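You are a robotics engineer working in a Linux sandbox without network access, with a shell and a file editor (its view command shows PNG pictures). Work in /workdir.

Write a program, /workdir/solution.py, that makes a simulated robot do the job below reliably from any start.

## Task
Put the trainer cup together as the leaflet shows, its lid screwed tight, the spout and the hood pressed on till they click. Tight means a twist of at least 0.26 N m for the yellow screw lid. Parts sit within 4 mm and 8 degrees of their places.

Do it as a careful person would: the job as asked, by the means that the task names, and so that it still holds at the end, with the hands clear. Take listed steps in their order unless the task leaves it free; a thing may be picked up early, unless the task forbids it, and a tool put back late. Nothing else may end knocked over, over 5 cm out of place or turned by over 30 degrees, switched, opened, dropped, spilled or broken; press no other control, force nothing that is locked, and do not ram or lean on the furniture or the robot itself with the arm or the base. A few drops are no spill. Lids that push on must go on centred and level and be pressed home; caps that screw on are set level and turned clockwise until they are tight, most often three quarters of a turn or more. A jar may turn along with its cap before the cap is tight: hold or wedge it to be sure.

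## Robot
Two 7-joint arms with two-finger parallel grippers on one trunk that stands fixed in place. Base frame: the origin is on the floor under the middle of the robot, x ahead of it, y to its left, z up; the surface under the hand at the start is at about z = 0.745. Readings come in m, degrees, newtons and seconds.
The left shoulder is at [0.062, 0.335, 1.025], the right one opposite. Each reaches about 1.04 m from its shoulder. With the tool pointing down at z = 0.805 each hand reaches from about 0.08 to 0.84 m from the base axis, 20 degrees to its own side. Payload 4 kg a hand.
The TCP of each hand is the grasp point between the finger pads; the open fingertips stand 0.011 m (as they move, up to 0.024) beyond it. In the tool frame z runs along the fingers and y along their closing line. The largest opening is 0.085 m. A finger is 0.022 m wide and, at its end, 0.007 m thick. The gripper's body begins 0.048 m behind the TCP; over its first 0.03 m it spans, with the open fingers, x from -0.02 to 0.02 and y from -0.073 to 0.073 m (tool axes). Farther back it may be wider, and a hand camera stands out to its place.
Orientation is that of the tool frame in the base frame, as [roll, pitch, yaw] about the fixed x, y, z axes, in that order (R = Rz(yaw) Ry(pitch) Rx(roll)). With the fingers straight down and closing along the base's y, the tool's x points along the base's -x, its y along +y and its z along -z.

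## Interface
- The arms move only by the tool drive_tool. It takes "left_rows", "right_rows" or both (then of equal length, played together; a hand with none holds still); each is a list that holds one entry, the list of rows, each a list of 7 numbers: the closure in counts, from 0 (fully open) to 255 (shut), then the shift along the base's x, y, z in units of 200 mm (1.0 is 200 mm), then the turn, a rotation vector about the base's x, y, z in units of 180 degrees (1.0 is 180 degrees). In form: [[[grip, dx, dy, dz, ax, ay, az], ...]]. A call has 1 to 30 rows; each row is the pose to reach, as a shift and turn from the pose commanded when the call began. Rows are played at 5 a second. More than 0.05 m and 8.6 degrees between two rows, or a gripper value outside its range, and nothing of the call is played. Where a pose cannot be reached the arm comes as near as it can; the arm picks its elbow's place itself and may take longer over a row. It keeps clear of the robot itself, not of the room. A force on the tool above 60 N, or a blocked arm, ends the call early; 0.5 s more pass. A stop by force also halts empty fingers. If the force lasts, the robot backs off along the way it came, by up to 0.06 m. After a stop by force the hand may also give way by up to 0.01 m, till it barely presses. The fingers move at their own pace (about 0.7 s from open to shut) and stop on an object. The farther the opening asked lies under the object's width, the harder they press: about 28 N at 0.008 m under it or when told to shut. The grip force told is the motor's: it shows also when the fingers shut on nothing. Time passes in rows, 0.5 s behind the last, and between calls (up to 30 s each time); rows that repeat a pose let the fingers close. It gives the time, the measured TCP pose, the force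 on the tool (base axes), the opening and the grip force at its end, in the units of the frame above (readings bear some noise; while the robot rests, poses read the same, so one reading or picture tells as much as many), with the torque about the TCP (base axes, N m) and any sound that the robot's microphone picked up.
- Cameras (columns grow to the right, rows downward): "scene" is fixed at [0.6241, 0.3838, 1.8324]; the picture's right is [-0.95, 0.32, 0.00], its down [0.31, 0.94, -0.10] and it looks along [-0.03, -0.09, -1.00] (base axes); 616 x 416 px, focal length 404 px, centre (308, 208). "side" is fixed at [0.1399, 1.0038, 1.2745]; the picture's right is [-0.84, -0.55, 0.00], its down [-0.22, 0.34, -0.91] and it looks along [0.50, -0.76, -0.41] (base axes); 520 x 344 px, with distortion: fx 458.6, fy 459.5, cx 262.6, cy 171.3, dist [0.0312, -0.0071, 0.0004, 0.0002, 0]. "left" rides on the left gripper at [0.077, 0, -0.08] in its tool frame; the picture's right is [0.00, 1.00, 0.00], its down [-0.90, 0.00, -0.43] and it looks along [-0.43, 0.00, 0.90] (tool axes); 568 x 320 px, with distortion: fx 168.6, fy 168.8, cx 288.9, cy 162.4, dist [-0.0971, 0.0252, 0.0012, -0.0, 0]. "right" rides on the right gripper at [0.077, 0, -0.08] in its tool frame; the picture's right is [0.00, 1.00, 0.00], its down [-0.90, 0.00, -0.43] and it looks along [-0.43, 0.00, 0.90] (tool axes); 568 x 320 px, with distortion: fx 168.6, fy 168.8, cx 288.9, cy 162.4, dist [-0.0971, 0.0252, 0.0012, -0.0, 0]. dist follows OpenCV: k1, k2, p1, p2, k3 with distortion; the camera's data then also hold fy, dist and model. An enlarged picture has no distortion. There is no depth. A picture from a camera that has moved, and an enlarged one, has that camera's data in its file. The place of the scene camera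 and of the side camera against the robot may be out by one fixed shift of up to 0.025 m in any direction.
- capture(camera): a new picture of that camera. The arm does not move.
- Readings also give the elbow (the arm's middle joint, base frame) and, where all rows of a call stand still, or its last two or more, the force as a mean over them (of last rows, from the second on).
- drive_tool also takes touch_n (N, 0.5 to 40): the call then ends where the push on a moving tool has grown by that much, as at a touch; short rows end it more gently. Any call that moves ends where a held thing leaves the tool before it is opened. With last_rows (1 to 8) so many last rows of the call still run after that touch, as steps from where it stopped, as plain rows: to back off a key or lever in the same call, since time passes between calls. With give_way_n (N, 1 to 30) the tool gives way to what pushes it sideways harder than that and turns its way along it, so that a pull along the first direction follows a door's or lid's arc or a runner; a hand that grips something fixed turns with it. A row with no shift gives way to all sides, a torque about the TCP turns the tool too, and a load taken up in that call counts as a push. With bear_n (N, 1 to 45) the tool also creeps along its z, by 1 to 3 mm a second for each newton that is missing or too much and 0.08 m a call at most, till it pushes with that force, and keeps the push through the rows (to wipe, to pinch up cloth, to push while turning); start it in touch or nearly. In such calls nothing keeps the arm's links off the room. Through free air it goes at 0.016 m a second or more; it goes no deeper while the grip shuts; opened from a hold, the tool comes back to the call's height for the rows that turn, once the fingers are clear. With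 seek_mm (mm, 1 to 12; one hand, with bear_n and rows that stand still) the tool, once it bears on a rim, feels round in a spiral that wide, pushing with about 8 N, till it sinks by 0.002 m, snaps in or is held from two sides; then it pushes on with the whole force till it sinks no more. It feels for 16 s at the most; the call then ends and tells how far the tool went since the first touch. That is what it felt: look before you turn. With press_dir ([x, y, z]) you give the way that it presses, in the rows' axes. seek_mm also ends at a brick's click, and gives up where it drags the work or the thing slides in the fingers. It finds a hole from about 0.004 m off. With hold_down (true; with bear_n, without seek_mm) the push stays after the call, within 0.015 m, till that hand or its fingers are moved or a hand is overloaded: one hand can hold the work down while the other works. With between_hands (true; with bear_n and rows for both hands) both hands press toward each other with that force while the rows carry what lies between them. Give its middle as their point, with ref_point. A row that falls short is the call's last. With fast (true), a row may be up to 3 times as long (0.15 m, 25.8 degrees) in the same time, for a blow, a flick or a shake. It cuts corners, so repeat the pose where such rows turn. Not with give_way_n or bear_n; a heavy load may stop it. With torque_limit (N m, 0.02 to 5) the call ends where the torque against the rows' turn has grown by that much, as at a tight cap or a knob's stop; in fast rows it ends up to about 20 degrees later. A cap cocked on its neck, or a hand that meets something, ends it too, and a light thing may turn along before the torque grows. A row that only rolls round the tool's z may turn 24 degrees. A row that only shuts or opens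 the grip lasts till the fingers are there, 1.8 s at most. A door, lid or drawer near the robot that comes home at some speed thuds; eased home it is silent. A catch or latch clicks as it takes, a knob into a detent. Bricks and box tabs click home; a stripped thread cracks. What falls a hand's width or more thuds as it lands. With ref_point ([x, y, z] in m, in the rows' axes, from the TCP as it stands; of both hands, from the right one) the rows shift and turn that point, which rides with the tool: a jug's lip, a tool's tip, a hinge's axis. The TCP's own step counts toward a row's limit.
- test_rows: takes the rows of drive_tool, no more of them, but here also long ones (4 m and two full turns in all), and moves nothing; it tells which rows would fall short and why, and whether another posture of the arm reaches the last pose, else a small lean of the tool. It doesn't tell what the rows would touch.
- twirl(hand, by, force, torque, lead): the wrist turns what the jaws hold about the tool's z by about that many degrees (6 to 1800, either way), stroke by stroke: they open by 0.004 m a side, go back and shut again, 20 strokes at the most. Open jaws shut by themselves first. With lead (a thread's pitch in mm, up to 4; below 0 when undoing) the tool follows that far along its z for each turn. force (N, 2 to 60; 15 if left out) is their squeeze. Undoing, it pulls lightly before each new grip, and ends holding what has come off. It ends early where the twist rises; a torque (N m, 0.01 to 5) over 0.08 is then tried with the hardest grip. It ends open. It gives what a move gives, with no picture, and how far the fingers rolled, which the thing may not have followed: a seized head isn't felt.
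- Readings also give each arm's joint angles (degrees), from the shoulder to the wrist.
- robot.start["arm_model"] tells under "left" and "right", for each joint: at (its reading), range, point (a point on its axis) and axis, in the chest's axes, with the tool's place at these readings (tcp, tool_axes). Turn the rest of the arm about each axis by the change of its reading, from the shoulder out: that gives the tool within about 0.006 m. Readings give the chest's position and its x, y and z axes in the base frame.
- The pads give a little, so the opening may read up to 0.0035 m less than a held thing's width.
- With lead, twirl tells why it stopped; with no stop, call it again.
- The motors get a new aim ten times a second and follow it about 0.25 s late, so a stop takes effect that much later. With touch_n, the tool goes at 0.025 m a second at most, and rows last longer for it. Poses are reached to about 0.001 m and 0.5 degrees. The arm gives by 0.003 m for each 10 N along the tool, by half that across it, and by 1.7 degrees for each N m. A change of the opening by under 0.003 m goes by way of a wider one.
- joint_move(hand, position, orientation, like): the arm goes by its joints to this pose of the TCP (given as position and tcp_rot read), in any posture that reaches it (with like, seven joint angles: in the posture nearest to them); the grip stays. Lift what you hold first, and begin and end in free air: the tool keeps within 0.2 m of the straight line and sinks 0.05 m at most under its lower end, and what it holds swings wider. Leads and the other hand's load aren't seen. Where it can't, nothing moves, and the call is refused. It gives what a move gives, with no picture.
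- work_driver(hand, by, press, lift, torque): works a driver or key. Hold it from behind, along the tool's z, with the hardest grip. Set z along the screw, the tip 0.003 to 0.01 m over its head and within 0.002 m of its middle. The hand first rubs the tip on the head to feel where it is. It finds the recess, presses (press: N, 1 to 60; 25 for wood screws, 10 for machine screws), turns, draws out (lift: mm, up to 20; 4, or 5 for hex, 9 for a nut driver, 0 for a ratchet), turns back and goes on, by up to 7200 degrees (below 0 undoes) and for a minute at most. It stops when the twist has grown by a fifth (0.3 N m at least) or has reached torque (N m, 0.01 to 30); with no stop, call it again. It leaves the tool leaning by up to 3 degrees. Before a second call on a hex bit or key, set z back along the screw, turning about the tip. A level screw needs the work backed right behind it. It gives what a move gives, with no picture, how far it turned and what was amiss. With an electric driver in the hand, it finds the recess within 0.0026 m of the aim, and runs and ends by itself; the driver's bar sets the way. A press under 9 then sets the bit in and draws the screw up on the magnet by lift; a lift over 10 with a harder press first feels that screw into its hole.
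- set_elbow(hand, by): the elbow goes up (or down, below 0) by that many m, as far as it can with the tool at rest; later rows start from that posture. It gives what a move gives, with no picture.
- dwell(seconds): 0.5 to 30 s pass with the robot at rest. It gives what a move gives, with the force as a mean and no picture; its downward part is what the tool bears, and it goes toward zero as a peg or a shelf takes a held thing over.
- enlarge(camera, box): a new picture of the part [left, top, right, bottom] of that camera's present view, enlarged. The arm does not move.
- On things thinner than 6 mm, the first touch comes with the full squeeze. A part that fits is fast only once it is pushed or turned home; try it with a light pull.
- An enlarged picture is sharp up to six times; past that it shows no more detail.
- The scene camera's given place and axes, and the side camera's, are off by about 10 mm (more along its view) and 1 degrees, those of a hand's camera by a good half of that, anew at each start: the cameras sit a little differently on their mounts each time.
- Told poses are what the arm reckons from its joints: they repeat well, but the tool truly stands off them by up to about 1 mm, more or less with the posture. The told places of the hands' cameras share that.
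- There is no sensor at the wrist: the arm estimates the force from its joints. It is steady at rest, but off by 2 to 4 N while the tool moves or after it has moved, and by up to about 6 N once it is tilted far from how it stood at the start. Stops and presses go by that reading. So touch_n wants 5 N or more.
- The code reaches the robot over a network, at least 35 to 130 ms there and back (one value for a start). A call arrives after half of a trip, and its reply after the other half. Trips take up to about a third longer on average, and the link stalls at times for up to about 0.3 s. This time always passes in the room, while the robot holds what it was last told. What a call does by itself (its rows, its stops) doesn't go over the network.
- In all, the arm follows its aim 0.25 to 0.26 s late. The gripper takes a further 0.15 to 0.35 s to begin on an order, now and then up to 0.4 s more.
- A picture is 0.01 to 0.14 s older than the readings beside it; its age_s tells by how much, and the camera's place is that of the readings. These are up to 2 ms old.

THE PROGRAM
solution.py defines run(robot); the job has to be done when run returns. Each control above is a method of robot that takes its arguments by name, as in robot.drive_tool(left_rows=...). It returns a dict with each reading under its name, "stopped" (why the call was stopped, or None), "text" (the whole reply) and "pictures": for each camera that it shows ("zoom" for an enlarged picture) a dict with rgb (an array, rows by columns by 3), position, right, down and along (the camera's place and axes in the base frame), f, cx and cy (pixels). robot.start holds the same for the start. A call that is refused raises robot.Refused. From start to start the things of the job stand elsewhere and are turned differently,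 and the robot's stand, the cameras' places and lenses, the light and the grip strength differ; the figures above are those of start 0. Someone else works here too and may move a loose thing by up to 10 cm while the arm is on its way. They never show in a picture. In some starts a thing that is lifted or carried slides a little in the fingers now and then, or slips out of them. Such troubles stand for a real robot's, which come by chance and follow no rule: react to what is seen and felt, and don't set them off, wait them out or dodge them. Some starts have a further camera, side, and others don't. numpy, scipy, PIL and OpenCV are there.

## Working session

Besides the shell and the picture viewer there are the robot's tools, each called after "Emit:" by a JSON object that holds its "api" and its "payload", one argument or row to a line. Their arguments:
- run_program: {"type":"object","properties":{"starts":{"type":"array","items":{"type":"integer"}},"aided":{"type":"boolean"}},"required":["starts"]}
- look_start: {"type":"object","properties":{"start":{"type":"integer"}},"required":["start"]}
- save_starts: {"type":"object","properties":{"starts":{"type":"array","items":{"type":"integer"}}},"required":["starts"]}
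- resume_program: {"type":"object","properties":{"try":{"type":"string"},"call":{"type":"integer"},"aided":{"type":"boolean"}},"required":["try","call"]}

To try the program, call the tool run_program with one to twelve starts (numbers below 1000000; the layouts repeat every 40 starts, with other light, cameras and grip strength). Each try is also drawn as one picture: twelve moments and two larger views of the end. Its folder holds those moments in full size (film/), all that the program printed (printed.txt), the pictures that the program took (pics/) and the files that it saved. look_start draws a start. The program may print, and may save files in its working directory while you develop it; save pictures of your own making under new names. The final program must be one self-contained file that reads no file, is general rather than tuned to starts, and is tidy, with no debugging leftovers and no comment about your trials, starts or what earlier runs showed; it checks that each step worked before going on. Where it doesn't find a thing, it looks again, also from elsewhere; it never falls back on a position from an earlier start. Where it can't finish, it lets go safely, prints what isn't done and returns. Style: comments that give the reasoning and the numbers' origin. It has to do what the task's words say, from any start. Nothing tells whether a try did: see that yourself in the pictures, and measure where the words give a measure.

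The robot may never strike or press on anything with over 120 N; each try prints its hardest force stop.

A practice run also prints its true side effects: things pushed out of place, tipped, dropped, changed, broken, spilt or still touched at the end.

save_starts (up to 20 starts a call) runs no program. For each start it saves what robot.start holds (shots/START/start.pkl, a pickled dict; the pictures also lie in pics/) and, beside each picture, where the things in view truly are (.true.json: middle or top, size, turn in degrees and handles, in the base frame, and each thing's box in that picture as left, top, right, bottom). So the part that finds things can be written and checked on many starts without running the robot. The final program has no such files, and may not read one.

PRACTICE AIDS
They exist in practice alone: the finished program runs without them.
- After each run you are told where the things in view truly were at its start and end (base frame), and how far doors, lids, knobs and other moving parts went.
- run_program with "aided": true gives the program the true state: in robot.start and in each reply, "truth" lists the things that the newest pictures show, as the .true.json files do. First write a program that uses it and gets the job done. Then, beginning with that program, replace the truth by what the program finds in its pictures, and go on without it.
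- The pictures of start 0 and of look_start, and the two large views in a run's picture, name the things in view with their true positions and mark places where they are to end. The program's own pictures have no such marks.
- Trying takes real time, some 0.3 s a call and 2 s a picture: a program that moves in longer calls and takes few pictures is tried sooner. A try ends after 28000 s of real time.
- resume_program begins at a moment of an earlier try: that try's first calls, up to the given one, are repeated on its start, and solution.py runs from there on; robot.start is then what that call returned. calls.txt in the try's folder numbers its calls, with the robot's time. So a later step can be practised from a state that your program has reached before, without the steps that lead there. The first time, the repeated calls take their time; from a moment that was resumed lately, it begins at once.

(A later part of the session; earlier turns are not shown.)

```bash
cd /workdir && sed -n 1,440p dev/p4_job.py
```

```text
# ---------------------------------------------------------------- the job

# Places and bearings of the left camera that take in the table from 0.39 m above it. The last
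# one looks across the front strip, and its other bearing shows up the camera's mounting error.
# The wider ones fill in the corners of the arm's reach, for a part that is not found.
SURVEY = [((0.64, 0.55), 30), ((0.64, 0.32), 0), ((0.64, 0.10), -30), ((0.46, 0.06), -90)]
WIDER = [((0.70, 0.70), 45), ((0.42, 0.50), 90), ((0.72, 0.32), 0), ((0.70, -0.08), -40), ((0.40, -0.05), -90)]
# The right hand waits beyond the table's things, or stands by, nearly level, with its elbow out.
PARKED = pose((0.32, -0.35, 1.0), tool_axes(30)), [0, 5, 0, 120, 0, 60, 30]
STANDBY = pose((0.40, -0.05, 1.0), tool_axes(90, 80)), [-35, 80, -70, 125, 60, -15, 45]
# From this posture the left arm reaches the whole table with its joints far from their ends.
READY = pose((0.48, 0.40, HIGH), tool_axes(10)), [-10, 15, 0, 95, 0, 70, 0]
MATE = {RING: CUP, BASKET: CUP, STRAW: BASKET, SEAL: BASKET, LID: CUP, SPOUT: LID, HOOD: LID}
# How far short of its seat (mm) the hand may be stopped. The fingertips may meet the cup first, and
# the loose parts then drop in by themselves; a part that misses its hole stops much higher.
SHORT = {RING: 8, BASKET: 15, STRAW: 15, SEAL: 4, LID: 3.5, SPOUT: 8, HOOD: 8}
PITCH, TURNS = 4, 540               # the lid's thread: mm a turn, and degrees for the 6 mm down to its seat
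TIGHT = 0.26                        # N m, from the task
PLAY = 14 * MM                      # the fingers open so much wider than a part: thrice a close look's error a side
# Where a fallen part is held, and its width there (x, z and width in mm): the ring by a handle.
SIDE_GRIP = {CUP: (0, 70, 58), RING: (56.3, 25, 7.5), BASKET: (0, 28, 38), STRAW: (0, 78, 11.2),
             SEAL: (0, 6.8, 47.6), LID: (0, 16, 58.6), SPOUT: (0, 7, 28.7), HOOD: (0, 17, 54)}
# From this lean a part surely drops onto its foot. It is well short of the part's tipping angle.
STEADY = {CUP: 0, RING: 0, BASKET: 0, STRAW: 0, SEAL: 75, LID: 30, SPOUT: 30, HOOD: 30}
LEAFLET = np.array([np.cos(np.radians(36)), 0, -np.sin(np.radians(36))])    # its normal: it leans back 36 degrees


def grip_pose(part, bearing, tilt=0):
    """The TCP's pose with the part's axis 8 mm inside the pads, and their lowest corner at about part.tips."""
    T = part.place()
    axes = turn(-righting(T)) @ tool_axes(bearing, tilt)
    height = part.tips + 8 * MM * np.cos(np.radians(tilt)) + 6 * MM * abs(np.sin(np.radians(tilt)))
    return pose(carry(T, UP * height) - axes[:, 2] * (fingertip(part.width) - 8 * MM), axes)


def slant_of(T):
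    """The tilt that the tool needs to hold a part upright, given the part's pose in the tool."""
    return np.degrees(np.arctan2(T[0, 2], -T[2, 2]))


def best_rest(part, slant):
    """The least lean at which a part held so comes to rest, and the tool's tilt for letting it go.

    Beyond 60 degrees the hand's body nears the table, and beyond -45 its camera.
    """
    for most in (60, 75):
        if -46 < slant < most + STEADY[part] + 1:
            return 0, min(slant, most)
    rests = [(rest, slant - np.sign(slant) * rest) for rest in (LYING[part], 180)]
    return next(rest for rest in rests if rest[0] == 180 or part is not SEAL and -46 < rest[1] < 76)


def held_spread(part):
    """The pads fix a part along their closing line; across it, it may slide and swing."""
    return spread((4, 0.4, 4), (1.5 if part in (SEAL, RING) else 0.6, 6, 6 if part is RING else 0))


def hold_pose(back, handles=0):
    """The right hand `back` from its hold on the cup, midway up the gaps inside the handles."""
    axes = tool_axes(90 + handles, 80)      # 10 degrees down keeps the wrist off the table
    return pose(CUP.position() + UP * 63 * MM - axes[:, 2] * (6 * MM + back), axes)


def stack():
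    """The cup and all that has been put on it."""
    return [part for part in PARTS if part is CUP or part.carrier is CUP]


def stack_top():
    return max(carry(part.place(), part.points)[:, 2].max() for part in stack())


def askew():
    """Degrees by which the handles are off square to the bear, which lies toward the cup's -y."""
    return wrap(heading(RING.place()[:3, 0]) - heading(CUP.place()[:3, 0]), 180)


class Job:
    """The work, step by step. A step that finds something amiss raises Trouble, and is taken again."""

    def __init__(self, robot):
        self.robot, self.left, self.right = robot, Arm(robot, "left"), Arm(robot, "right")
        self.left.other, self.right.other = self.right, self.left
        self.fixtures = []          # columns that are not parts: the straw's peg
        self.views = []             # the first survey
        self.first = {}             # where it showed each part
        self.site = None            # where the cup is put together
        self.watching = False       # whether the right hand is beside the cup
        self.faced = False          # whether the cup has been stood there with its bear to the right
        self.turned = 0             # degrees that the lid has been turned
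        self.seated = [CUP]         # parts that have been seen in their places
        self.fast = set()           # parts that are screwed tight or have clicked

    # ------------------------------------------------------------ getting about

    def columns(self, without=None):
        """All that stands on the table, as obstacles."""
        return self.fixtures + [column(carry(part.place(), piece)) for part in PARTS for piece in part.pieces
                                if part.known and part is not without and part.carrier is not self.left]

    def right_columns(self):
        """The right hand while it is low over the table: distance behind its TCP, radius and height."""
        sizes = [(0, 0.05, 0.03), (0.08, 0.08, 0.12), (0.16, 0.055, 0.09), (0.24, 0.05, 0.06), (0.32, 0.06, 0.08)]
        places = [carry(self.right.goal, -back * UP) for back, _, _ in sizes]
        return [[x, y, radius, z + above] for (x, y, z), (_, radius, above) in zip(places, sizes) if self.watching]

    def travel(self, target, rest=2):
        """Empty, the left hand keeps 0.1 m up, in case a loose part has been moved unseen."""
        floor = TABLE + (RIM if self.left.load() else 0.10)
        self.left.travel(target, self.columns() + self.right_columns(), floor, rest)

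    def rise(self):
        """Slowly out from among the things, and then up."""
        left = self.left
        left.aim(left.pose)
        left.drive(moved(left.goal, UP * 0.02), step=0.01)
        left.drive(left.overhead(left.goal))

    def withdraw(self):
        """Takes the left hand straight up and away, and its arm into its best posture."""
        self.rise()
        self.left.swing(*READY)

    def swoop(self, T, then):
        """Comes down to a tilted pose from above, as only a move by the joints sets the elbow's place."""
        left, swivel = self.left, self.left.swivel_for(T, then)
        if swivel is None:
            raise Trouble("the left arm cannot get there")
        self.rise()
        left.swing(left.overhead(T), left.posture(left.overhead(T), swivel))
        left.move(T, step=0.03, rest=3)

    def park_right(self):
        if self.watching:
            self.right.travel(STANDBY[0], self.columns(), TABLE, rest=0)
            self.watching = False
            self.right.swing(*PARKED)

    def watch(self):
        """Brings the right camera to where it sees the whole cup from the side."""
        if not self.watching:
            self.right.swing(*STANDBY)
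            self.watching = True
        target = hold_pose(0.10)
        if distance(target[:3, 3], self.right.position()) > 0.01:
            self.right.set_fingers(CUP.radius * 2 + 10 * MM, wait=False)
            self.right.travel(target, self.columns(), TABLE, rest=3)

    def over_cup(self, bearing, rest=2):
        self.travel(pose([*CUP.position()[:2], stack_top() + 0.045], tool_axes(bearing)), rest)

    # ------------------------------------------------------------ finding things

    def overlook(self, place, bearing, height=0.39):
        """Brings the left camera over a place on the table."""
        axes = tool_axes(bearing, 8)
        # Farther out stands the leaflet, and farther to the right the other hand.
        lens = np.clip(place[0], 0.33, 0.72), max(place[1], -0.13), TABLE + height
        self.travel(pose(lens - axes @ self.left.mount[:3, 3], axes), rest=3)

    def survey(self, places):
        """A wide and an enlarged view from above each place."""
        views = []
        for (x, y), bearing in places:
            self.overlook((x, y), bearing)
            views += [self.left.look(), self.left.look(np.array([x - 0.03, y, TABLE]), 0.22)]
        return views

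    def calibrate(self, sightings):
        """Parts on a table of known height, seen from several sides, tell how the camera sits."""
        parts = dict.fromkeys(part for _, part in sightings)
        for part in parts:
            ground(part, 0 if part is CUP else TRAY / 2)
        unknown = {part: spread((15, 15, 0.3)) if part is CUP else table_spread(part) for part in parts}
        return fit(sightings, {self.left.camera: spread(5, 0.5), **unknown})

    def explore(self):
        """Finds all parts. The straw comes last, since its thin outline needs the camera set."""
        self.right.swing(*PARKED)
        self.left.swing(*READY)
        self.views = self.survey(SURVEY)
        self.left.camera.balance(self.views)
        found = [part for part in PARTS if part is not STRAW and locate(part, self.views, guesses(part, self.views))]
        if len(found) < 3:      # too few to set the camera by
            raise Trouble("the parts are not on the table")
        self.calibrate([sighting for part in found for sighting in in_sight(self.views, part)])
        self.first = {part: part.position() for part in found if part is not CUP}
        for part in PARTS:
            if not part.known and not locate(part, self.views, guesses(part, self.views)):
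                self.search(part)
        self.fixtures = [[*STRAW.position()[:2], 4 * MM, TABLE + 0.04]]

    def search(self, part):
        """Looks for a part near its last place, on the cup, and then over the whole table."""
        x, y = part.position()[:2]
        nearby = [((x + 0.12, y + 0.03), 15), ((x + 0.06, y - 0.08), -45)]
        last, part.lost = part.place(), True
        self.park_right()
        self.left.set_fingers(OPEN, wait=False)
        for places in [nearby] * part.known + [WIDER, SURVEY]:
            views = self.survey(places)
            poses = guesses(part, views, any_way=True)
            for _ in range(2):
                if part.lost and locate(part, views, poses, any_way=True):
                    poses = [T for T in poses if distance(T[:3, 3], part.position()) > 0.03]
                    self.examine(part, part.middle())
            if part.lost and places is nearby and part is not CUP and self.site is not None:
                self.examine(part, self.seat(part) + UP * part.height / 2, self.perches(part, last))
            if not part.lost:
                return self.withdraw()
        part.put(last)
        raise Trouble(f"the {part.name} is nowhere to be seen")

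    def perches(self, part, last):
        """Poses in which a part may have dropped onto the cup: into its seat, or cocked above it."""
        seated = pose(self.seat(part), turn(righting(last)) @ last[:3, :3])
        lift, tilts = (0.047, (6, 15)) if part is STRAW else (0.008, (12, 30))      # the straw on the basket's floor
        pivot = carry(seated, UP * min(part.tips, 0.05))
        return [seated] + [moved(seated, UP * lift, turn(UP * side) @ (tilt, 0, 0), pivot)
                           for tilt in tilts for side in range(0, 360, 60)]

    def examine(self, part, middle, perches=()):
        """Enlarged, slanting views from four sides tell just how a lost part lies, if it is there."""
        views = []
        for aside in ((0.06, -0.22, 0), (0.18, 0, 0), (0.06, 0.22, 0), (-0.07, 0.03, 0)):
            self.overlook(middle + aside, 0, 0.32)
            views.append(self.left.look(middle, part.size + 0.04))
        poses = perches or [T for T in guesses(part, views, any_way=True)
                            if distance(T[:3, 3], middle) < part.size + 0.05]
        part.lost = locate(part, views, poses, any_way=True, carrier=CUP if perches else None) < 0.5

    def close_up(self, part):
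        return self.left.look(part.middle(), part.size + 8 * MM)

    def measure(self, part, reaches=(8, 4, 2, 1)):
        """A close look at a part that stands free. False if it is not where it was."""
        before, loose = part.pose, part.carrier is None
        if loose and part is not STRAW:
            ground(part, TRAY / 2)
        limits = table_spread(part) if loose else spread(3, 5)
        if fit([(self.close_up(part), part)], {part: limits}, reaches)[0] < part.share:
            part.pose = before
            return False
        if loose:
            ground(part, 0, TRAY)
        return True

    def glance(self, around):
        """A wide look round a place, for parts that someone has moved by up to 0.1 m. Returns the view."""
        view = self.left.look()
        for part in PARTS:
            loose = part.carrier is None and part is not STRAW and not part.lost
            if loose and distance(part.position(), around) < 0.25:
                before = part.pose
                poses = [T for T in guesses(part, [view]) if distance(T[:3, 3], before[:3, 3]) < 0.15]
                if locate(part, [view], poses) and distance(part.position(), before[:3, 3]) < 0.012:
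                    part.pose = before      # within this look's own error
        return view

    # ------------------------------------------------------------ picking up

    def rims(self, view, around):
        """Columns along the trays' rims near a place: where the wood ends at something pale."""
        grid = level_grid(around[:2] - 0.06, around[:2] + 0.06, 2 * MM, TABLE + RIM * 0.7)
        coloured = np.any([view.mask(part) for part in PARTS if part is not STRAW], 0)
        pale = ~view.wood() & ~grown(coloured, 3) & view.lit()
        pale = cv2.morphologyEx(np.uint8(view.at(pale, grid) > 0.5), cv2.MORPH_OPEN, np.ones((3, 3)))
        wood = cv2.morphologyEx(np.uint8(view.at(view.wood(), grid) > 0.5), cv2.MORPH_OPEN, np.ones((3, 3)))
        return [[x, y, 1.5 * MM, TABLE + RIM] for x, y, _ in grid[(pale > 0) & grown(wood, 3)][::2]]

    def plan_grip(self, part, extra=(), blocked=()):
        """The grip with the most room round the hand, tilted only as far as reach and room demand; or None.

        The score is in mm of room. A tilt, a wrist turned far aside and a closing line that was
        blocked before each cost some of them.
        """
        columns = self.columns(without=part)[len(self.fixtures) * (part is STRAW):] + list(extra)
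        if part is RING:
            columns += [column(carry(part.place(), piece)) for piece in part.pieces[1:]]
        columns = [c for c in columns if distance(c, part.position()) < 0.25]
        cup = [column(carry(p.place(), piece)) for p in stack() if p is not part for piece in p.pieces]
        behind = np.array([max(part.position()[0] + 0.035, 0.65), 0, TABLE])    # the leaflet may begin here
        points, outward = hand_points(part.width + PLAY), heading(part.position() - self.left.shoulder)
        best = (-np.inf, None)
        for tilt, aside in product(range(-30, 51, 10), range(-150, 151, 10)):
            grip = grip_pose(part, outward + aside, tilt)
            hand = carry(grip, points)
            if room(hand, cup, 1) > -2 * MM and self.left.reaches(grip, moved(grip, UP * 0.09)):
                free = min(room(hand, columns, 0.012), ((behind - hand[points[:, 2] < -0.045]) @ LEAFLET).min())
                failed = sum(abs(wrap(outward + aside - bearing, 180)) < 35 for bearing in blocked)
                cost = max(0.2 * tilt, -0.5 * tilt) + 0.02 * abs(aside) + 5 * (abs(aside) > 120) + 15 * failed
                best = max(best, (free / MM - cost, grip), key=lambda choice: choice[0])
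        return best[1]

    def pick(self, part):
        """Takes a part from above. It is measured anew from 0.09 m, and again between the fingers."""
        left, blocked = self.left, []
        for _ in range(8):
            self.stand_up(part)
            grip = self.plan_grip(part)
            crowded = room(carry(grip, hand_points(OPEN)), self.right_columns(), 1) < 0.04
            if part.carrier is None and (crowded or distance(self.right.reading("elbow"), grip[:3, 3]) < 0.3):
                self.park_right()
            left.set_fingers(part.width + PLAY, wait=False)
            self.travel(moved(grip, UP * 0.09))
            before = part.position()
            view = self.glance(before)
            left.aim(left.pose)
            if part is RING and not self.cup_ready():
                raise Trouble("the cup has left its place")
            if distance(part.position(), before) > 0.02:
                continue
            if not self.measure(part):
                part.lost = True
                continue
            grip = self.plan_grip(part, self.rims(view, part.position()) if part.tips < RIM else [], blocked)
            if grip is None:
                continue
            if abs(wrap(bearing_of(grip) - left.bearing)) > 25:
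                self.travel(moved(grip, UP * 0.09), rest=0)
            left.move(moved(grip, UP * 0.07), moved(grip, UP * (part.height - part.tips + 8 * MM)), step=0.03)
            if left.feel(grip, rest=2):
                blocked.append(bearing_of(grip))
            elif self.close_on(part):
                return
            left.move(moved(left.goal, UP * 0.06), step=0.025)
        raise Trouble(f"the {part.name} could not be picked up")

    def close_on(self, part):
        """A last look, since the part may have been moved; then the fingers shut and lift it."""
        left = self.left
        if not self.measure(part, (6, 3, 1.5, 1)):
            return False
        wanted = grip_pose(part, bearing_of(left.pose), slant_of(inverse(left.pose) @ part.place()))
        error = wanted[:3, 3] - left.position()
        if np.linalg.norm(error) > 8 * MM:      # beyond the fingers' play
            return False
        if np.linalg.norm(error) > 1.2 * MM:
            left.feel(moved(left.goal, error))
        if not left.grasp(part.width):
            left.set_fingers(part.width + PLAY)
            return False
        part.put(part.place(), left)
        part.pose = moved(part.pose, (0, -carry(part.pose, part.pivot)[1], 0))      # the pads centre it
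        left.move(moved(left.goal, UP * (0.05 if part is STRAW else 0.02)), step=0.012)     # the straw off its peg
        return True

    # ------------------------------------------------------------ putting down

    def upright(self, part, foot, bearing):
        """The left hand's pose, with that bearing, that stands the held part upright on `foot`."""
        T = moved(self.left.pose, vector=righting(part.place()))
        T = moved(T, vector=UP * (bearing - bearing_of(T)))
        return moved(T, foot - carry(T, part.pose[:3, 3]))

    def choose_bearing(self, part, foot):
        """The fingers should close about along y, which the camera at the side judges worst."""
        bearings = np.arange(-165, 150, 15)
        if part is RING:    # its handles go along x, square to the bear
            level = moved(self.left.pose, vector=righting(part.place()))
            bearing = bearing_of(level) - heading(level[:3, :3] @ part.pose[:3, 0])
            bearings = wrap(bearing + np.array([0, 180]) + 10) - 10
        poses = [self.upright(part, foot, bearing) for bearing in bearings]
        strains = np.array([self.left.strain(T) for T in poses])
        return bearings[np.argmin(20 * strains + abs(wrap(bearings, 180)) + abs(bearings) / 6)]

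    def release(self, part, carrier=None):
        self.left.set_fingers(self.left.width + PLAY)
        part.put(part.place(), carrier)

    def bare_wood(self, low, high):
        """A grid on the table, and how far the bare wood reaches round each of its points."""
        grid = level_grid(low, high, 4 * MM, TABLE)
        # Each view that shows a point votes, for wood a little more strongly than against it.
        votes = np.sum([view.at(view.wood() - 0.45 * view.lit(), grid) for view in self.views], 0)
        wood = cv2.morphologyEx(np.uint8(votes > 0.5), cv2.MORPH_CLOSE, np.ones((3, 3)))
        return grid, cv2.distanceTransform(np.pad(wood, 1), cv2.DIST_L2, 5)[1:-1, 1:-1] * 4 * MM

    def choose_spot(self, part):
        """The hand's pose that rests the held part on bare wood, where it is easy to take again."""
        left, columns = self.left, self.columns()
        if self.site is not None:       # the cup's site and the right hand's way to it stay free
            columns += [[self.site[0], self.site[1] - back, 0.06, TABLE + 0.01] for back in np.arange(0, 0.5, 0.05)]
        tilt = best_rest(part, slant_of(part.pose))[1]
        points = np.vstack([hand_points(left.width + PLAY), carry(part.pose, part.points[::3])])
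        grid, bare = (values[::7, ::7] for values in self.bare_wood((0.1, -0.25), (0.7, 0.9)))
        choices = []
        for (spot, wood), bearing in product(zip(grid[bare > 0.03], bare[bare > 0.03]), range(-120, 121, 20)):
            if 0.3 < distance(spot, left.shoulder) < 0.56:      # the middle of the arm's reach
                T = pose(axes=tool_axes(bearing, tilt))
                T = moved(T, spot - carry(T @ part.pose, UP * part.height / 2))
                T = moved(T, UP * (TABLE - carry(T, points)[:, 2].min()))
                free = room(np.vstack([carry(T, points), carry(T @ pose(-0.05 * UP), points)]), columns, 0.03)
                if free > 0.005 and carry(T, points)[:, 0].max() < 0.68:    # short of the leaflet
                    choices.append((3 * free + room(spot[None], columns, 0.1) + min(wood, 0.08)
                                    - 0.1 * distance(spot, part.position()), T))
        for _, T in sorted(choices, key=lambda choice: -choice[0]):
            if left.swivel_for(moved(T, UP * 0.024), T) is not None:
                return T
        raise Trouble(f"there is no free place for the {part.name}")

    def set_down(self, part):
        """Puts the held part down on a free spot, as nearly upright as its hold allows."""
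        left, T = self.left, self.choose_spot(part)
        self.swoop(moved(T, UP * 0.024), T)
        left.feel(moved(T, -UP * MM), step=4 * MM)
        self.release(part)
        left.move(left.goal @ pose(-0.05 * UP), step=0.015)
        self.withdraw()

    # ------------------------------------------------------------ righting a fallen part

    def plan_side_grip(self, part, failed):
        """The TCP's pose in a fallen part's frame: with room, and turning it as far up as can be; or None."""
        x, z, width = np.multiply(SIDE_GRIP[part], MM)
        columns = [c for c in self.columns(without=part) if distance(c, part.position()) < 0.4]
        points, shut, floor = hand_points(width + PLAY), hand_points(width), part.lowest() + 0.5 * MM
        rolls, sides = ((90, -90), (x, -x)) if part is RING else (range(0, 360, 10), (0,))
        # Where on the pads it is held (mm along the tool's x, and from their end): flat things near a corner.
        holds = [(0, 8), (0, 4)] + [(8, 3), (-8, 3)] * (part in (SEAL, SPOUT))
        # From nearer to the ring's axis, the inner finger would meet the handle's own bend.
        slants = [slant for slant in range(-135, 181, 15) if part is not RING or 60 <= abs(slant) <= 135]
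        choices = []
        for side, roll, slant, (across, depth) in product(sides, rolls, slants, holds):
            axes = tool_axes(roll, slant)
            grip = pose((side, 0, z) - axes @ (across * MM, 0, fingertip(width) - depth * MM), axes)
            T = part.place() @ grip
            # The hand points more down than sideways, closes about level, and stays off the table.
            if T[2, 2] < -0.6 and abs(T[2, 1]) < 0.4 and carry(T, shut)[:, 2].min() > floor:
                free = room(np.vstack([carry(T, points), carry(T @ pose(-0.09 * UP), points)]), columns, 0.008)
                rest, tilt = best_rest(part, slant)
                again = sum(np.linalg.norm(turn_vector(T[:3, :3] @ other[:3, :3].T)) < 20 for other in failed)
                awkward = (abs(tilt) + 180 - lean(T)) / 20 + 0.3 * max(tilt - 60, 0) + 20 * abs(T[2, 1])
                if free > 0:        # scored in mm of room, like a grip from above
                    choices.append((free / MM + depth / 2 - rest / 5 - awkward - 12 * again, grip))
        for _, grip in sorted(choices, key=lambda choice: -choice[0]):
            T = part.place() @ grip
            if self.left.swivel_for(T @ pose(-0.09 * UP), T) is not None:
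                return grip
```

```bash
cd /workdir && sed -n 440,870p dev/p4_job.py
```

```text
                return grip
        return None

    def turn_over(self, part, grip, failed):
        """Takes a part from its side and puts it down further up. It has to be found again then."""
        left, width = self.left, SIDE_GRIP[part][2] * MM
        left.set_fingers(width + PLAY, wait=False)
        self.swoop(part.place() @ grip @ pose(-0.09 * UP), part.place() @ grip)
        part.lost = True
        if fit([(self.close_up(part), part)], {part: spread((6, 6, 0), (0, 0, 3))})[0] < 0.4:
            return self.withdraw()
        left.aim(left.pose)
        left.move(part.place() @ grip @ pose(-0.06 * UP), step=0.02)
        left.feel(part.place() @ grip, rest=2)
        if left.grasp(width):
            part.put(part.place(), left)
            return self.set_down(part)
        failed.append(part.place() @ grip)
        left.set_fingers(width + PLAY)
        left.move(left.goal @ pose(-0.05 * UP), step=0.02)
        self.withdraw()

    def stand_up(self, part):
        """Finds a part that is lost, and rights it or moves it till it can be taken from above."""
        failed = []
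        for _ in range(7):
            if part.lost:
                self.search(part)
            if not part.fallen() and self.plan_grip(part) is not None:
                return
            self.park_right()
            grip, aside = self.plan_side_grip(part, failed), CUP.position() - part.middle()
            by_cup = part is not CUP and part.carrier is None and np.hypot(*aside[:2]) < 0.11
            if by_cup and part is RING:
                self.faced = False          # the bare cup is the easier one to take away
                self.pick(CUP)
                self.set_down(CUP)
            elif grip is not None:
                self.turn_over(part, grip, failed)
            elif by_cup and RING in self.seated:
                self.adjust(LID if LID in self.fast else CUP, 0, slide=np.copysign(0.07, aside[1]))
            else:
                raise Trouble(f"there is no room to take the {part.name}")
            part.lost = True
        raise Trouble(f"the {part.name} could not be stood up")

    # ------------------------------------------------------------ the cup

    def choose_site(self):
        """Bare wood near the robot, with room for the right hand to come in from the right."""
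        grid, free = self.bare_wood((0.10, -0.05), (0.65, 0.50))
        for x, y, radius, _ in self.columns(without=CUP):
            free = np.minimum(free, np.hypot(grid[..., 0] - x, np.minimum(grid[..., 1] - y, 0)) - radius)
        x, y = grid[..., 0], grid[..., 1]
        score = np.minimum(free, 0.12) - 0.1 * np.abs(y - 0.21)
        score[(x < 0.275) | (x > 0.48) | (y < 0.15) | (y > 0.28)] = -1      # where both arms work well
        best = np.unravel_index(score.argmax(), score.shape)
        if free[best] < 0.045:      # the cup's radius, and half as much again
            raise Trouble("there is no free place for the cup")
        return grid[best]

    def cup_ready(self):
        """A cup that has left its site is stood back as long as it is bare."""
        return self.faced and (RING in self.seated or distance(CUP.position(), self.site) < 0.03)

    def place_cup(self):
        """Stands the cup on its site, sets both cameras by it, and turns its bear to the right."""
        left, right = self.left, self.right
        if CUP.carrier is left or CUP.lost or self.site is None or distance(CUP.position(), self.site) > 0.03:
            if CUP.carrier is not left:
                self.pick(CUP)
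            self.site = self.choose_site()
            bearing = self.choose_bearing(CUP, self.site)
            self.travel(self.upright(CUP, self.site + UP * 0.024, bearing))
            left.feel(self.upright(CUP, self.site - UP * 0.015, bearing), rest=0, step=4 * MM)
            self.release(CUP)
        CUP.put(pose([*CUP.position()[:2], TABLE]))
        unmoved = [part for part, place in self.first.items() if distance(part.position(), place) < 0.01]
        sightings = [sighting for part in unmoved if not part.lost for sighting in in_sight(self.views, part)]
        for bearing in (-100, 80):      # from opposite sides, the left camera's error shows double
            self.over_cup(bearing, rest=3)
            sightings.append((left.look(CUP.middle(), 0.07), CUP))
        if (fit(sightings[-1:], {CUP: table_spread(CUP)})[0] < CUP.share
                or min(self.calibrate(sightings)[-2:]) < CUP.share):
            CUP.lost = True
            raise Trouble("the cup is not where it was put")
        CUP.put(pose([*CUP.position()[:2], TABLE]))
        self.watch()
        view = right.look(CUP.middle(), 0.075)
        right.camera.balance([view])
        if fit([(view, CUP)], {right.camera: spread(5, 0.5)}, (12, 6, 3, 1.5, 1))[0] < 0.5:
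            raise Trouble("the right camera does not see the cup")
        self.face_bear()
        self.faced = True

    def bear_angle(self):
        """Degrees from the cup's -y side to the bear on its label, or None if that is not in view."""
        view = self.right.look(CUP.middle(), 0.07)
        if fit([(view, CUP)], {CUP: spread((2, 1, 0))})[0] < 0.4:
            raise Trouble("the cup is not where it was")
        # The bear is 60 degrees wide and 22 to 54 mm up; it fills 0.3 of this patch.
        angle, height = np.meshgrid(np.radians(np.arange(-60, 61)), np.arange(20, 56) * MM)
        surface = np.dstack([CUP.radius * np.sin(angle), -CUP.radius * np.cos(angle), height]) + CUP.position()
        brown = view.at(view.chroma()[..., 0] > 0.3, surface) > 0.5     # nothing else on the cup is reddish
        if brown.mean() < 0.02:
            return None
        middle = np.degrees(angle[brown].mean())
        return middle + np.sign(middle) * 100 * max(0.26 - brown.mean(), 0)     # part may be round the side

    def adjust(self, part, bearing, angle=0, slide=0):
        """Takes hold of a part where it stands, and turns it, or slides the whole cup along y by it."""
        left, grip = self.left, grip_pose(part, bearing)
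        if part is CUP and RING in self.seated:     # the ring covers the foot of the neck
            grip = moved(grip, UP * 4 * MM)
        left.set_fingers(part.width + PLAY, wait=False)
        if left.pose[2, 3] > grip[2, 3] + 0.01:
            self.over_cup(bearing, rest=0)
            if left.feel(grip):
                raise Trouble(f"the left hand cannot get round the {part.name}")
        else:
            left.roll(bearing - left.bearing)
        left.grasp(part.width)
        if slide:
            left.move(moved(left.goal, (0, slide, 0)), step=0.012)
        else:
            left.roll(angle)
        left.set_fingers(part.width + PLAY)
        part.put(moved(part.place(), vector=UP * angle), part.carrier)
        CUP.put(moved(CUP.place(), (0, slide, 0)))

    def face_bear(self):
        """Turns the bear to the right camera, so that the right hand can get between the handles."""
        for _ in range(7):
            angle = self.bear_angle()
            if angle is not None and abs(angle) < 4:
                return
            angle = 150 if angle is None else angle     # the camera sees as much of the cup at once
            self.adjust(CUP, angle / 2 - 10, -angle)
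        raise Trouble("the cup's bear label was not found")

    def read_cup_turn(self):
        """False if the bear is too far round the side to be read well."""
        angle, ring = self.bear_angle(), RING.place()
        if angle is not None:
            CUP.put(pose(CUP.position(), turn(UP * angle)))
        if LID not in self.fast:        # only tightening the lid turns the ring along unseen
            RING.put(ring, RING.carrier)
        return angle is not None and abs(angle) < 15

    def find_cup(self):
        """Finds the cup again, with all that is on it, by the colour of its topmost part."""
        top, ringed, before = [part for part in self.seated if part is not STRAW][-1], RING in self.seated, CUP.pose
        x, y = CUP.position()[:2]
        grid = level_grid((x - 0.15, y - 0.15), (x + 0.15, y + 0.15), 2 * MM, carry(top.place(), top.pivot)[2])
        for place in (((x + 0.14, y + 0.03), 0), ((x + 0.08, y + 0.12), 60)):
            view = self.survey([place])[0]
            patch = view.at(view.mask(top), grid) > 0.5
            if patch.sum() < 30:
                continue
            centre = np.append(np.median(grid[patch], 0)[:2], TABLE)
            view, fits = self.left.look(centre + UP * 0.07, 0.10), []
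            yaws = sorted(range(-75, 91, 15), key=abs) if ringed else [0]
            for guess in [before] + [pose(centre, turn(UP * yaw) @ before[:3, :3]) for yaw in yaws]:
                CUP.put(guess)
                shares = fit(in_sight([view], top) + in_sight([view], RING) * ringed or [(view, CUP)],
                             {CUP: spread((15, 15, 0), (0, 0, 8))}, (20, 12, 6, 3, 1.5))
                fits.append((np.mean(shares), CUP.pose))
                if min(shares) > 0.7:
                    break
            share, CUP.pose = max(fits, key=lambda choice: choice[0])
            if share > top.share:
                return True
        CUP.pose = before
        return False

    # ------------------------------------------------------------ joining a part to the cup

    def compare(self, part, limits):
        """Fits the part and the cup in both cameras at once, so that the cameras' errors cancel.

        False if either is not there. From above, the fingers hide much of a part, so less will do.
        """
        cameras = [self.left.camera, self.right.camera]
        before = {body: body.pose for body in (*cameras, CUP, part)}
        foot = part.position()
        low, high = TABLE + 0.045, max(foot[2] + min(part.height, 0.06), stack_top()) + 0.01
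        views = [self.right.look(np.append(foot[:2], (low + high) / 2), max((high - low) / 2, 0.045)),
                 self.left.look((part.middle() * 2 + CUP.middle()) / 3, max(part.radius + 0.025, 0.055))]
        sightings = [(view, p) for p in [part] + [p for p in stack() if p not in (part, STRAW)] for view in views]
        unknown = {part: limits, CUP: spread((3, 3, 0), (0, 0, 0 if part is RING else 3)),
                   **{camera: spread(0.4, 0.15) for camera in cameras}}
        side, above, cup = refit(sightings, unknown, part)
        seen = side > 0.5 and above > 0.3 and cup > 0.4
        for body in cameras if seen else before:
            body.pose = before[body]
        return seen

    def seat_height(self, part):
        return part.seat + (PITCH * MM * max(TURNS - self.turned, 0) / 360 if part is LID else 0)

    def seat(self, part):
        """Where the part's foot comes to rest when it is put on."""
        return np.append(MATE[part].position()[:2], TABLE + self.seat_height(part))

    def offer(self, part, nudge):
        """Lines the held part up above its seat and lowers it. True if it went all the way."""
        left = self.left
        # It hovers 8 mm above the cup; of the ring only the band has to, 48 mm above its foot.
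        lift = UP * (stack_top() + 0.008 - self.seat(part)[2] - (0.048 if part is RING else 0))
        bearing = self.choose_bearing(part, self.seat(part))
        # It comes in higher at first, as it may have slid down in the fingers.
        self.travel(self.upright(part, self.seat(part) + lift + UP * 0.012, bearing), rest=3)
        self.watch()
        if part is RING:
            self.faced = False      # unless the cup is seen to stand as it was left
            if not self.read_cup_turn():
                raise Trouble("the cup has turned")
            self.faced = True
        for look in range(5):
            if not self.compare(part, held_spread(part)):
                raise Trouble(f"the {part.name} or the cup is not where it should be")
            left.aim(left.pose)
            if part is RING:
                bearing -= askew()
            off, tilt = distance(part.position(), self.seat(part) + nudge), lean(part.place())
            left.move(self.upright(part, self.seat(part) + lift + nudge, bearing), step=0.01, rest=2)
            if look and off < 2 * MM and tilt < 2:      # so small a last correction needs no check
                break
        home = self.upright(part, self.seat(part) + nudge, bearing)
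        left.clicked = False
        left.feel(moved(home, -UP * 4 * MM), rest=0)
        if not left.holds():
            raise Trouble(f"the {part.name} has left the fingers")
        down = left.pose[2, 3] - home[2, 3] < SHORT[part] * MM
        return self.press(part, down) if part in (SPOUT, HOOD) else down

    def press(self, part, down):
        """Presses a part that is down on its seat till it clicks, at most as hard as the fingers squeeze."""
        left = self.left
        for force in (12, 20, 28):
            if down and not left.clicked:
                left.drive(left.goal, rest=4, bear_n=force)
        if left.clicked:
            self.fast.add(part)
        left.drive(left.pose)
        return left.clicked

    def sits(self, part):
        """Whether the part, let go, is well within the task's 4 mm and 8 degrees of its place.

        A part that has clicked or is tight can be nowhere else, so its look may be further out.
        """
        self.over_cup(self.left.bearing)
        self.watch()
        if part in (RING, LID):
            self.read_cup_turn()
        tilt = 0.5 if part is STRAW else 2.5     # only the straw's top shows, and its collar lies flat
        seen = self.compare(part, spread((2, 1.2, 3), (tilt, tilt, 6 if part is RING else 0)))
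        miss, slack = part.position() - self.seat(part), 1.6 if part in self.fast else 1
        good = (seen and np.hypot(*miss[:2]) < 3 * MM * slack and abs(miss[2]) < 2.5 * MM * slack
                and lean(part.place()) < 4 * slack and (part is not RING or abs(askew()) < 5))
        if good and part not in self.seated:
            self.seated.append(part)
        return good

    def join(self, part):
        """Brings a part from wherever it is now to its place on the cup."""
        if part.lost:
            self.stand_up(part)
        if part.carrier is CUP and self.sits(part):
            return
        if part in self.fast:       # pulling at it would lift the whole cup
            raise Trouble(f"the {part.name} has clicked, but is not seen in its place")
        if not self.cup_ready():
            self.place_cup()
        if part.carrier is not self.left:
            self.pick(part)
        # Further tries are shifted along y, which the cameras judge worst.
        if not any(self.offer(part, np.array([0, nudge * MM, 0])) for nudge in (0, 1.2, -1.2, 2.4, -2.4)):
            raise Trouble(f"the {part.name} does not go on")
        self.release(part, CUP)
        if part in self.fast:
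            part.put(pose(self.seat(part)), CUP)
        if not self.sits(part):
            raise Trouble(f"the {part.name} does not sit right")

    # ------------------------------------------------------------ screwing the lid on

    def let_cup_go(self):
        if self.right.closure == 255:
            self.right.set_fingers(CUP.radius * 2 + 10 * MM)
            self.right.move(moved(self.right.goal, -0.10 * self.right.goal[:3, 2]), step=0.02, rest=2)

    def hold_cup(self):
        """The right hand's fingers go in between the cup and its handles, and shut."""
        right, handles = self.right, wrap(heading(RING.place()[:3, 0]), 180)
        right.move(hold_pose(0.10, handles), hold_pose(0.04, handles), step=0.02)
        if right.drive(hold_pose(0, handles), step=5 * MM, rest=1, touch_n=TOUCH + 2):     # a level hand reads worse
            right.move(hold_pose(0.10, handles), step=0.02)
            raise Trouble("the right hand cannot get round the cup")
        right.set_fingers(0)
        if abs(right.reading("opening") - 2 * CUP.radius) > 3.5 * MM:
            raise Trouble("the right hand has not got hold of the cup")

    def run_down(self):
        """Spins the lid down its thread, to 15 degrees before the seat."""
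        left = self.left
        while self.turned < TURNS - 20:
            reply = left.call("twirl", hand="left", by=TURNS - 15 - self.turned, force=20, torque=TIGHT, lead=PITCH)
            self.turned += reply["fingers rolled"]
            left.aim(left.pose)
            left.bearing = left.unwound(left.pose)
            if reply["fingers rolled"] < 5:
                raise Trouble("the lid has jammed on its thread")
        if left.bearing < -60:      # the wrist needs room for the last strokes
            left.roll(-left.bearing)

    def twist(self):
        """The torque on the left hand, with some offset. One reading is 0.15 N m off, so it takes five."""
        return np.mean([self.left.call("dwell", seconds=0.5)["left_torque"][2] for _ in range(5)])

    def tighten(self):
        """Turns on in steps that add 0.2 N m at most, to twice the twist asked or till a grip slips.

        A weak grip lets the cup slip not far above TIGHT, so the hand also presses it on the table.
        """
        left = self.left
        left.set_fingers(0)
        slack, twists = [self.twist()], [0] * 8
        while left.bearing > -150:      # near the wrist's end
            left.move(moved(left.goal, vector=-5 * UP), bear_n=3.5)
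            self.turned += 5
            if self.turned < TURNS:
                slack.append(self.twist())
                continue
            twists.append(self.twist() - np.mean(slack))
            if np.mean(twists[-2:]) > 2 * TIGHT or np.mean(twists[-8:]) > 1.2 * TIGHT:
                return True
        return np.mean(twists[-8:]) > TIGHT - 0.05      # the offset is known no better

    def screw(self):
        """Screws the lid tight while the right hand holds the cup, and checks that it has come down."""
        left = self.left
        if LID not in self.fast:
            if abs(askew()) > 5:        # something has knocked the handles round
                self.adjust(RING, wrap(heading(RING.place()[:3, 0]), 180), -askew())
                if not self.sits(RING):
                    raise Trouble("the handles are not square to the bear")
            bearing = heading(CUP.position() - left.shoulder) + BENDS[2]    # the wrist's longest way clockwise
            self.over_cup(bearing, rest=0)
            self.watch()
            self.read_cup_turn()
            if not self.compare(LID, spread((1, 1, 2))):
                raise Trouble("the cup is not where it was")
            self.hold_cup()
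            left.set_fingers(LID.width + PLAY, wait=False)
            if left.feel(grip_pose(LID, bearing)):
                raise Trouble("the left hand cannot get round the lid")
            self.run_down()
            if self.tighten():
                self.fast.add(LID)
            LID.pose = pose([*LID.pose[:2, 3], LID.seat])
            left.set_fingers(LID.width + PLAY)
            self.let_cup_go()
            self.withdraw()
        if LID not in self.fast:
            raise Trouble("the lid does not get tight")
        if not self.sits(LID):
            raise Trouble("the lid is tight but not down on its seat")

    # ------------------------------------------------------------ the order of work

    def recover(self, let_go):
        """After a mishap: gets both hands clear, and looks where the cup is now."""
        left, part = self.left, self.left.load()
        left.aim(left.pose)
        self.right.aim(self.right.pose)
        if part and not left.holds():           # it has slipped out
            part.put(pose([*part.position()[:2], TABLE], part.place()[:3, :3]))
            part.lost = True
        elif part in self.fast:
            self.release(part, CUP)
        elif not part and left.reading("opening") > left.asked() + 3 * MM:
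            left.set_fingers(left.reading("opening") + PLAY)
        self.let_cup_go()
        self.withdraw()
        self.park_right()
        if left.load() and (let_go or part.lost or part is RING and not self.cup_ready()):
            self.set_down(part)
        if self.faced and not left.load():
            self.find_cup()

    def steps(self):
        yield "finding the parts", self.explore
        yield "standing the cup", self.place_cup
        for part in PARTS[1:]:
            yield f"putting on the {part.name}", lambda part=part: self.join(part)
            if part is LID:
                yield "tightening the lid", self.screw

    def work(self):
        """Takes each step, up to five times. Returns the names of the steps that are not done."""
        steps = list(self.steps())
        for index, (name, step) in enumerate(steps):
            for attempt in range(5):
                try:
                    if attempt:     # a first mishap is no reason to give up a good grip
                        self.recover(let_go=attempt > 1)
                    step()
                    break
                except (Trouble, self.robot.Refused) as trouble:
                    print(f"While {name}: {trouble}.")
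            else:
                return [name for name, _ in steps[index:]]
        return []


def run(robot):
    job = Job(robot)
    left_over = job.work()
    try:
        if left_over:
            job.recover(let_go=True)
        else:
            job.withdraw()
        job.park_right()
    except (Trouble, robot.Refused) as trouble:
        print("Clearing the hands:", trouble)
    print("Not done: " + ", ".join(left_over) if left_over else "The trainer cup is together.")
```

```bash
cd /workdir && ls runs | tail -30 && ls runs/045_start161 && cat dev/t_straw.py && cat dev/t_shape.py | head -60 && cat dev/trace.py
```

```text
041_start134
041_start135
042_start129
043_start136
043_start137
043_start138
044_start139
044_start140
044_start141
044_start142
044_start143
044_start144
044_start145
044_start146
044_start147
044_start148
044_start149
044_start150
045_start151
045_start152
045_start153
045_start154
045_start155
045_start156
045_start157
045_start158
045_start159
045_start160
045_start161
045_start162
calls.txt
film
film.png
fits
pics
printed.txt
solution.py
trace.txt
views.pkl
import sys; sys.path.insert(0,'/workdir/dev')
from t_shape import *
ims=[]
def overlay(S,view,parts):
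    im=np.clip(view.rgb,0,255).astype('u1').copy()
    for part in parts:
        p,uv,n=view.outline(part); o,seen=view.edges(part,uv,n,4)
        for q,a,s in zip(uv,o,seen):
            cv2.circle(im,tuple(map(int,q*8)),6,(0,255,0) if s and abs(a)<1.2 else (255,255,0) if s and abs(a)<2.5 else (255,0,0),-1,cv2.LINE_AA,3)
    return im
if __name__=='__main__':
  rng=np.random.default_rng(0)
  for f in sorted(glob.glob('/workdir/runs/008_start*/log.pkl')):
    S=load('p1_vision.py','p2_find.py'); L=pickle.load(open(f,'rb'))
    cam=S.Camera(); views=[S.View(e['zoom'],cam,[]) for e in L if e['tag'].startswith('survey')]; cam.balance(views)
    ok=[p for p in S.PARTS if p is not S.STRAW and S.locate(p,views)]
    for p in ok: p.pose[2,3]=S.TABLE+.002
    S.fit([s for p in ok for s in S.in_sight(views,p)],{cam:S.spread(5,.5),**{p:S.table_spread(p) for p in ok}})
    S.locate(S.STRAW,views); p=S.STRAW; t=L[0]['truth'][N['straw']]; out=[(p.middle()-t['centre'])*1000]; P0=p.pose
    for e in L:
        if 'straw' in e['tag'] and 'zoom' in e:
            v=S.View(e['zoom'],cam,[])
            for k in range(3):
                p.pose=S.moved(P0,np.r_[rng.normal(0,.002,2),0]); sh=S.fit([(v,p)],{p:S.table_spread(p)})
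                out.append(np.r_[(p.middle()-t['centre'])[:2]*1000,sh[0]*10])
            uv=v.project(p.middle()).astype(int); im=cv2.copyMakeBorder(overlay(S,v,[p]),200,200,200,200,0)
            ims.append(im[uv[1]+50:uv[1]+350,uv[0]+100:uv[0]+300])
    print(f[-15:-8],*out)
  n=len(ims)//2; cv2.imwrite('/tmp/a.png',np.vstack([np.hstack(ims[:n][:7]),np.hstack(ims[n:2*n][:7])])[...,::-1])
import sys; sys.path.insert(0,'/workdir/dev')
from t_find import *
import cv2
def views_of(run):
    return pickle.load(open('/workdir/runs/%s/views.pkl'%run,'rb'))
def mk(S,f,cams):
    z=f['zoom']; key='r' if z['position'][2]<.96 and z['along'][1]>.6 else 'l'
    if key not in cams: cams[key]=S.Camera()
    c=cams[key]; c.pose=f['mount']; c.cast=f['cast']
    return S.View(z,c,f['fingers'])
def rect(S,v,c,half,z0,z1,scale=6):
    """picture rectified to the plane y=c[1]"""
    x,z=np.meshgrid(np.arange(-half,half,1/scale)*1e-3,np.arange(z1,z0,-1/scale)*1e-3)
    P=np.dstack([x+c[0],np.full_like(x,c[1]),z+c[2]])
    im=np.clip(S.sample(v.rgb,v.project(P)),0,255).astype('u1')
    for h in range(int(np.ceil(z0/2))*2,int(z1),2):
        r=int((z1-h)*scale); cv2.line(im,(0,r),(18 if h%10==0 else 8,r),(255,0,0),1)
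        if h%10==0: cv2.putText(im,str(h),(20,r+4),0,.4,(255,0,0))
    return im
if __name__=='__main__':
    S=load('p1_vision.py','p2_find.py'); F=views_of('019_start41'); cams={}; ims=[]
    for f in F:
        if f['n'] in (100,103,108,111,127):
            v=mk(S,f,cams); t=f['truth']['white inner straw']; c=np.array(t['centre'])-(0,0,.0645)
            ims.append(rect(S,v,c,20,-20,70,7))
    cv2.imwrite('/tmp/a.png',np.hstack(ims)[...,::-1])


# ================================================================ DEV TRACE (not in the final file)
import pickle as _pk, time as _tm, traceback as _tb, os as _os
_N={'cup':'blue trainer cup','handle ring':'orange handle ring','fruit basket':'green fruit basket','straw':'white inner straw','seal ring':'pink seal ring','screw lid':'yellow screw lid','spout':'teal spout','hood':'purple hood'}
_T={}; _S={'clock':0,'n':0,'depth':0,'fits':0}; _LOG=open('trace.txt','w'); _FITS=[]
np.set_printoptions(precision=1,suppress=True,linewidth=220)
def _log(*a): print('%6.1f #%-3d'%(_S['clock'],_S['n']),' '*_S['depth'],*a,file=_LOG,flush=True)
def _nm(x):
    if isinstance(x,Part): return x.name
    if isinstance(x,np.ndarray): return str((x[:3,3]*1000).round())+' b%.0f'%bearing_of(x)+' t%.0f'%(180-lean(x)) if x.shape==(4,4) else str(x*1000)
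    return repr(x)[:40]
class _Robot:
    def __init__(s,r): s._r=r; s.start=r.start; s.Refused=r.Refused
    def __getattr__(s,k):
        def f(**kw):
            try: r=getattr(s._r,k)(**kw)
            except s._r.Refused as e: _log('REFUSED',k,e); raise
            _S['n']+=1; _S['clock']=r.get('clock',_S['clock'])
            for t in r.get('truth') or []: _T[t['name']]=dict(t,n=_S['n'])
            notes=[l[:150] for l in r['text'].split('\n') if not l.startswith(('clock','left_','right_','chest','left joints allow','right joints allow','taken','stopped'))]
            if k=='dwell': _S.setdefault('tq',[]).append((r['left_torque'][2],r['right_torque'][2]))
            if k=='dwell' and len(_S['tq'])==5: _log('tq',(np.mean(_S['tq'],0)*100).round(),(np.std(_S['tq'],0)*100).round()); _S['tq']=[]
            if k!='enlarge' and k!='dwell':
                h='left' if 'left_rows' in kw or kw.get('hand')=='left' else 'right'
                _log('.',k[:5],h[0],len(kw.get(h+'_rows',[[]])[0]),{a:b for a,b in kw.items() if a in('touch_n','bear_n','torque_limit')} or '',np.array(r[h+'_position'])*1000,'o%.1f g%.0f'%(r[h+'_opening']*1000,r[h+'_gripper_force']),'F',np.array(r[h+'_ft_force']),'q',np.array(r[h+'_joint angles']).round().astype(int),('el %s'%(np.array(r['right_elbow'])*100).round() if h=='right' else ''),(r['stopped'] or '')[:90],notes or '')
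            return r
        return f
def _err(p):
    t=_T.get(_N[p.name])
    if t is None or t['n']<_S['n']-5: return ''
    return 'err%s tilt %.1f/%s'%((p.middle()-t['centre'])*1000,lean(p.place()),t['tilt'])+(' yaw %.1f/%s'%(heading(p.place()[:3,0]),t['yaw']) if p in (RING,CUP) else '')
def _overlay(view,parts):
    im=np.clip(view.rgb,0,255).astype('u1').copy()
    for part in parts:
        p,uv,n=view.outline(part); o,seen=view.edges(part,uv,n,4)
        for q,a,s in zip(uv,o,seen):
            cv2.circle(im,tuple(map(int,q*8)),8,(0,255,0) if s and abs(a)<1.2 else (255,255,0) if s and abs(a)<2.5 else (255,0,0),-1,cv2.LINE_AA,3)
    return im
_fit=fit
def fit(sightings,unknown,reaches=(8,4,2,1)):
    if _S.get('quiet'): return _fit(sightings,unknown,reaches)
    return _report(sightings,unknown,_fit(sightings,unknown,reaches))
def _report(sightings,unknown,shares,note=''):
    _S['fits']+=1
    views=list(dict.fromkeys(v for v,_ in sightings))
    _log('FIT',_S['fits'],' '.join('%s%.2f'%(p.name.split()[-1][:2],s) for (v,p),s in zip(sightings,shares))+note)
    for b in unknown:
        if isinstance(b,Camera): _log('     cam',b.pose[:3,3]*1000,turn_vector(b.pose[:3,:3])*10)
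        else: _log('     ',b.name,b.position()*1000,'lean %.1f'%lean(b.place()),_err(b),('held %s %s'%(carry(b.pose,b.pivot)*1000,np.degrees(b.pose[:2,2])) if isinstance(b.carrier,Arm) else ''))
    _os.makedirs('fits',exist_ok=True)
    cv2.imwrite('fits/%03d.jpg'%_S['fits'],np.hstack([cv2.copyMakeBorder(i,0,330-i.shape[0],0,0,0) for i in [_overlay(v,[p for w,p in sightings if w is v]) for v in views]])[...,::-1])
    return shares
_refit=refit
def refit(sightings,unknown,part):
    _S['quiet']=True; t0=_tm.time()
    try: r=_refit(sightings,unknown,part)
    finally: _S['quiet']=False
    _report(sightings,unknown,r,' %.1fs'%(_tm.time()-t0)); return r
_locate=locate
def locate(part,views,*a,**k):
    _S['quiet']=True
    try: r=_locate(part,views,*a,**k)
    finally: _S['quiet']=False
    _log('locate',part.name,'%.2f'%r,part.position()*1000,'lean %.0f'%lean(part.place()),_err(part),(_T.get(_N[part.name]) or {}).get('centre') if k.get('any_way') else ''); return r
_View=View.__init__
def _vi(s,picture,camera,fingers):
    _View(s,picture,camera,fingers)
    _FITS.append(dict(n=_S['n'],zoom=picture,mount=camera.pose,cast=camera.cast,fingers=fingers,truth=dict(_T),parts={p.name:p.place() for p in PARTS}))
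View.__init__=_vi
def _wrap(name):
    f=getattr(Job,name)
    def g(s,*a,**k):
        _log('>',name,*[_nm(x) for x in a if not isinstance(x,(list,View))]); _S['depth']+=1
        try:
            r=f(s,*a,**k)
        except Exception as e:
            _S['depth']-=1; _log('! ',name,repr(e)[:200]); raise
        _S['depth']-=1
        if r is not None and not isinstance(r,(list,View)): _log('<',name,_nm(r))
        return r
    setattr(Job,name,g)
for _k in ('explore','search','pick','plan_grip','close_on','stand_up','swoop','choose_site','bear_angle','offer','press','sits','join','screw','twist','park_right','recover','tighten','place_cup','face_bear','withdraw','find_cup','examine','turn_over','set_down','plan_side_grip','choose_spot','adjust'):
    if hasattr(Job,_k): _wrap(_k)
_run=run
def run(robot):
    t0=_tm.time()
    try: _run(_Robot(robot))
    except Exception: _log(_tb.format_exc()); print(_tb.format_exc()[-160:])
    _pk.dump(_FITS,open('views.pkl','wb')); print('real %.0f cpu %.0f'%(_tm.time()-t0,_tm.process_time()))
```

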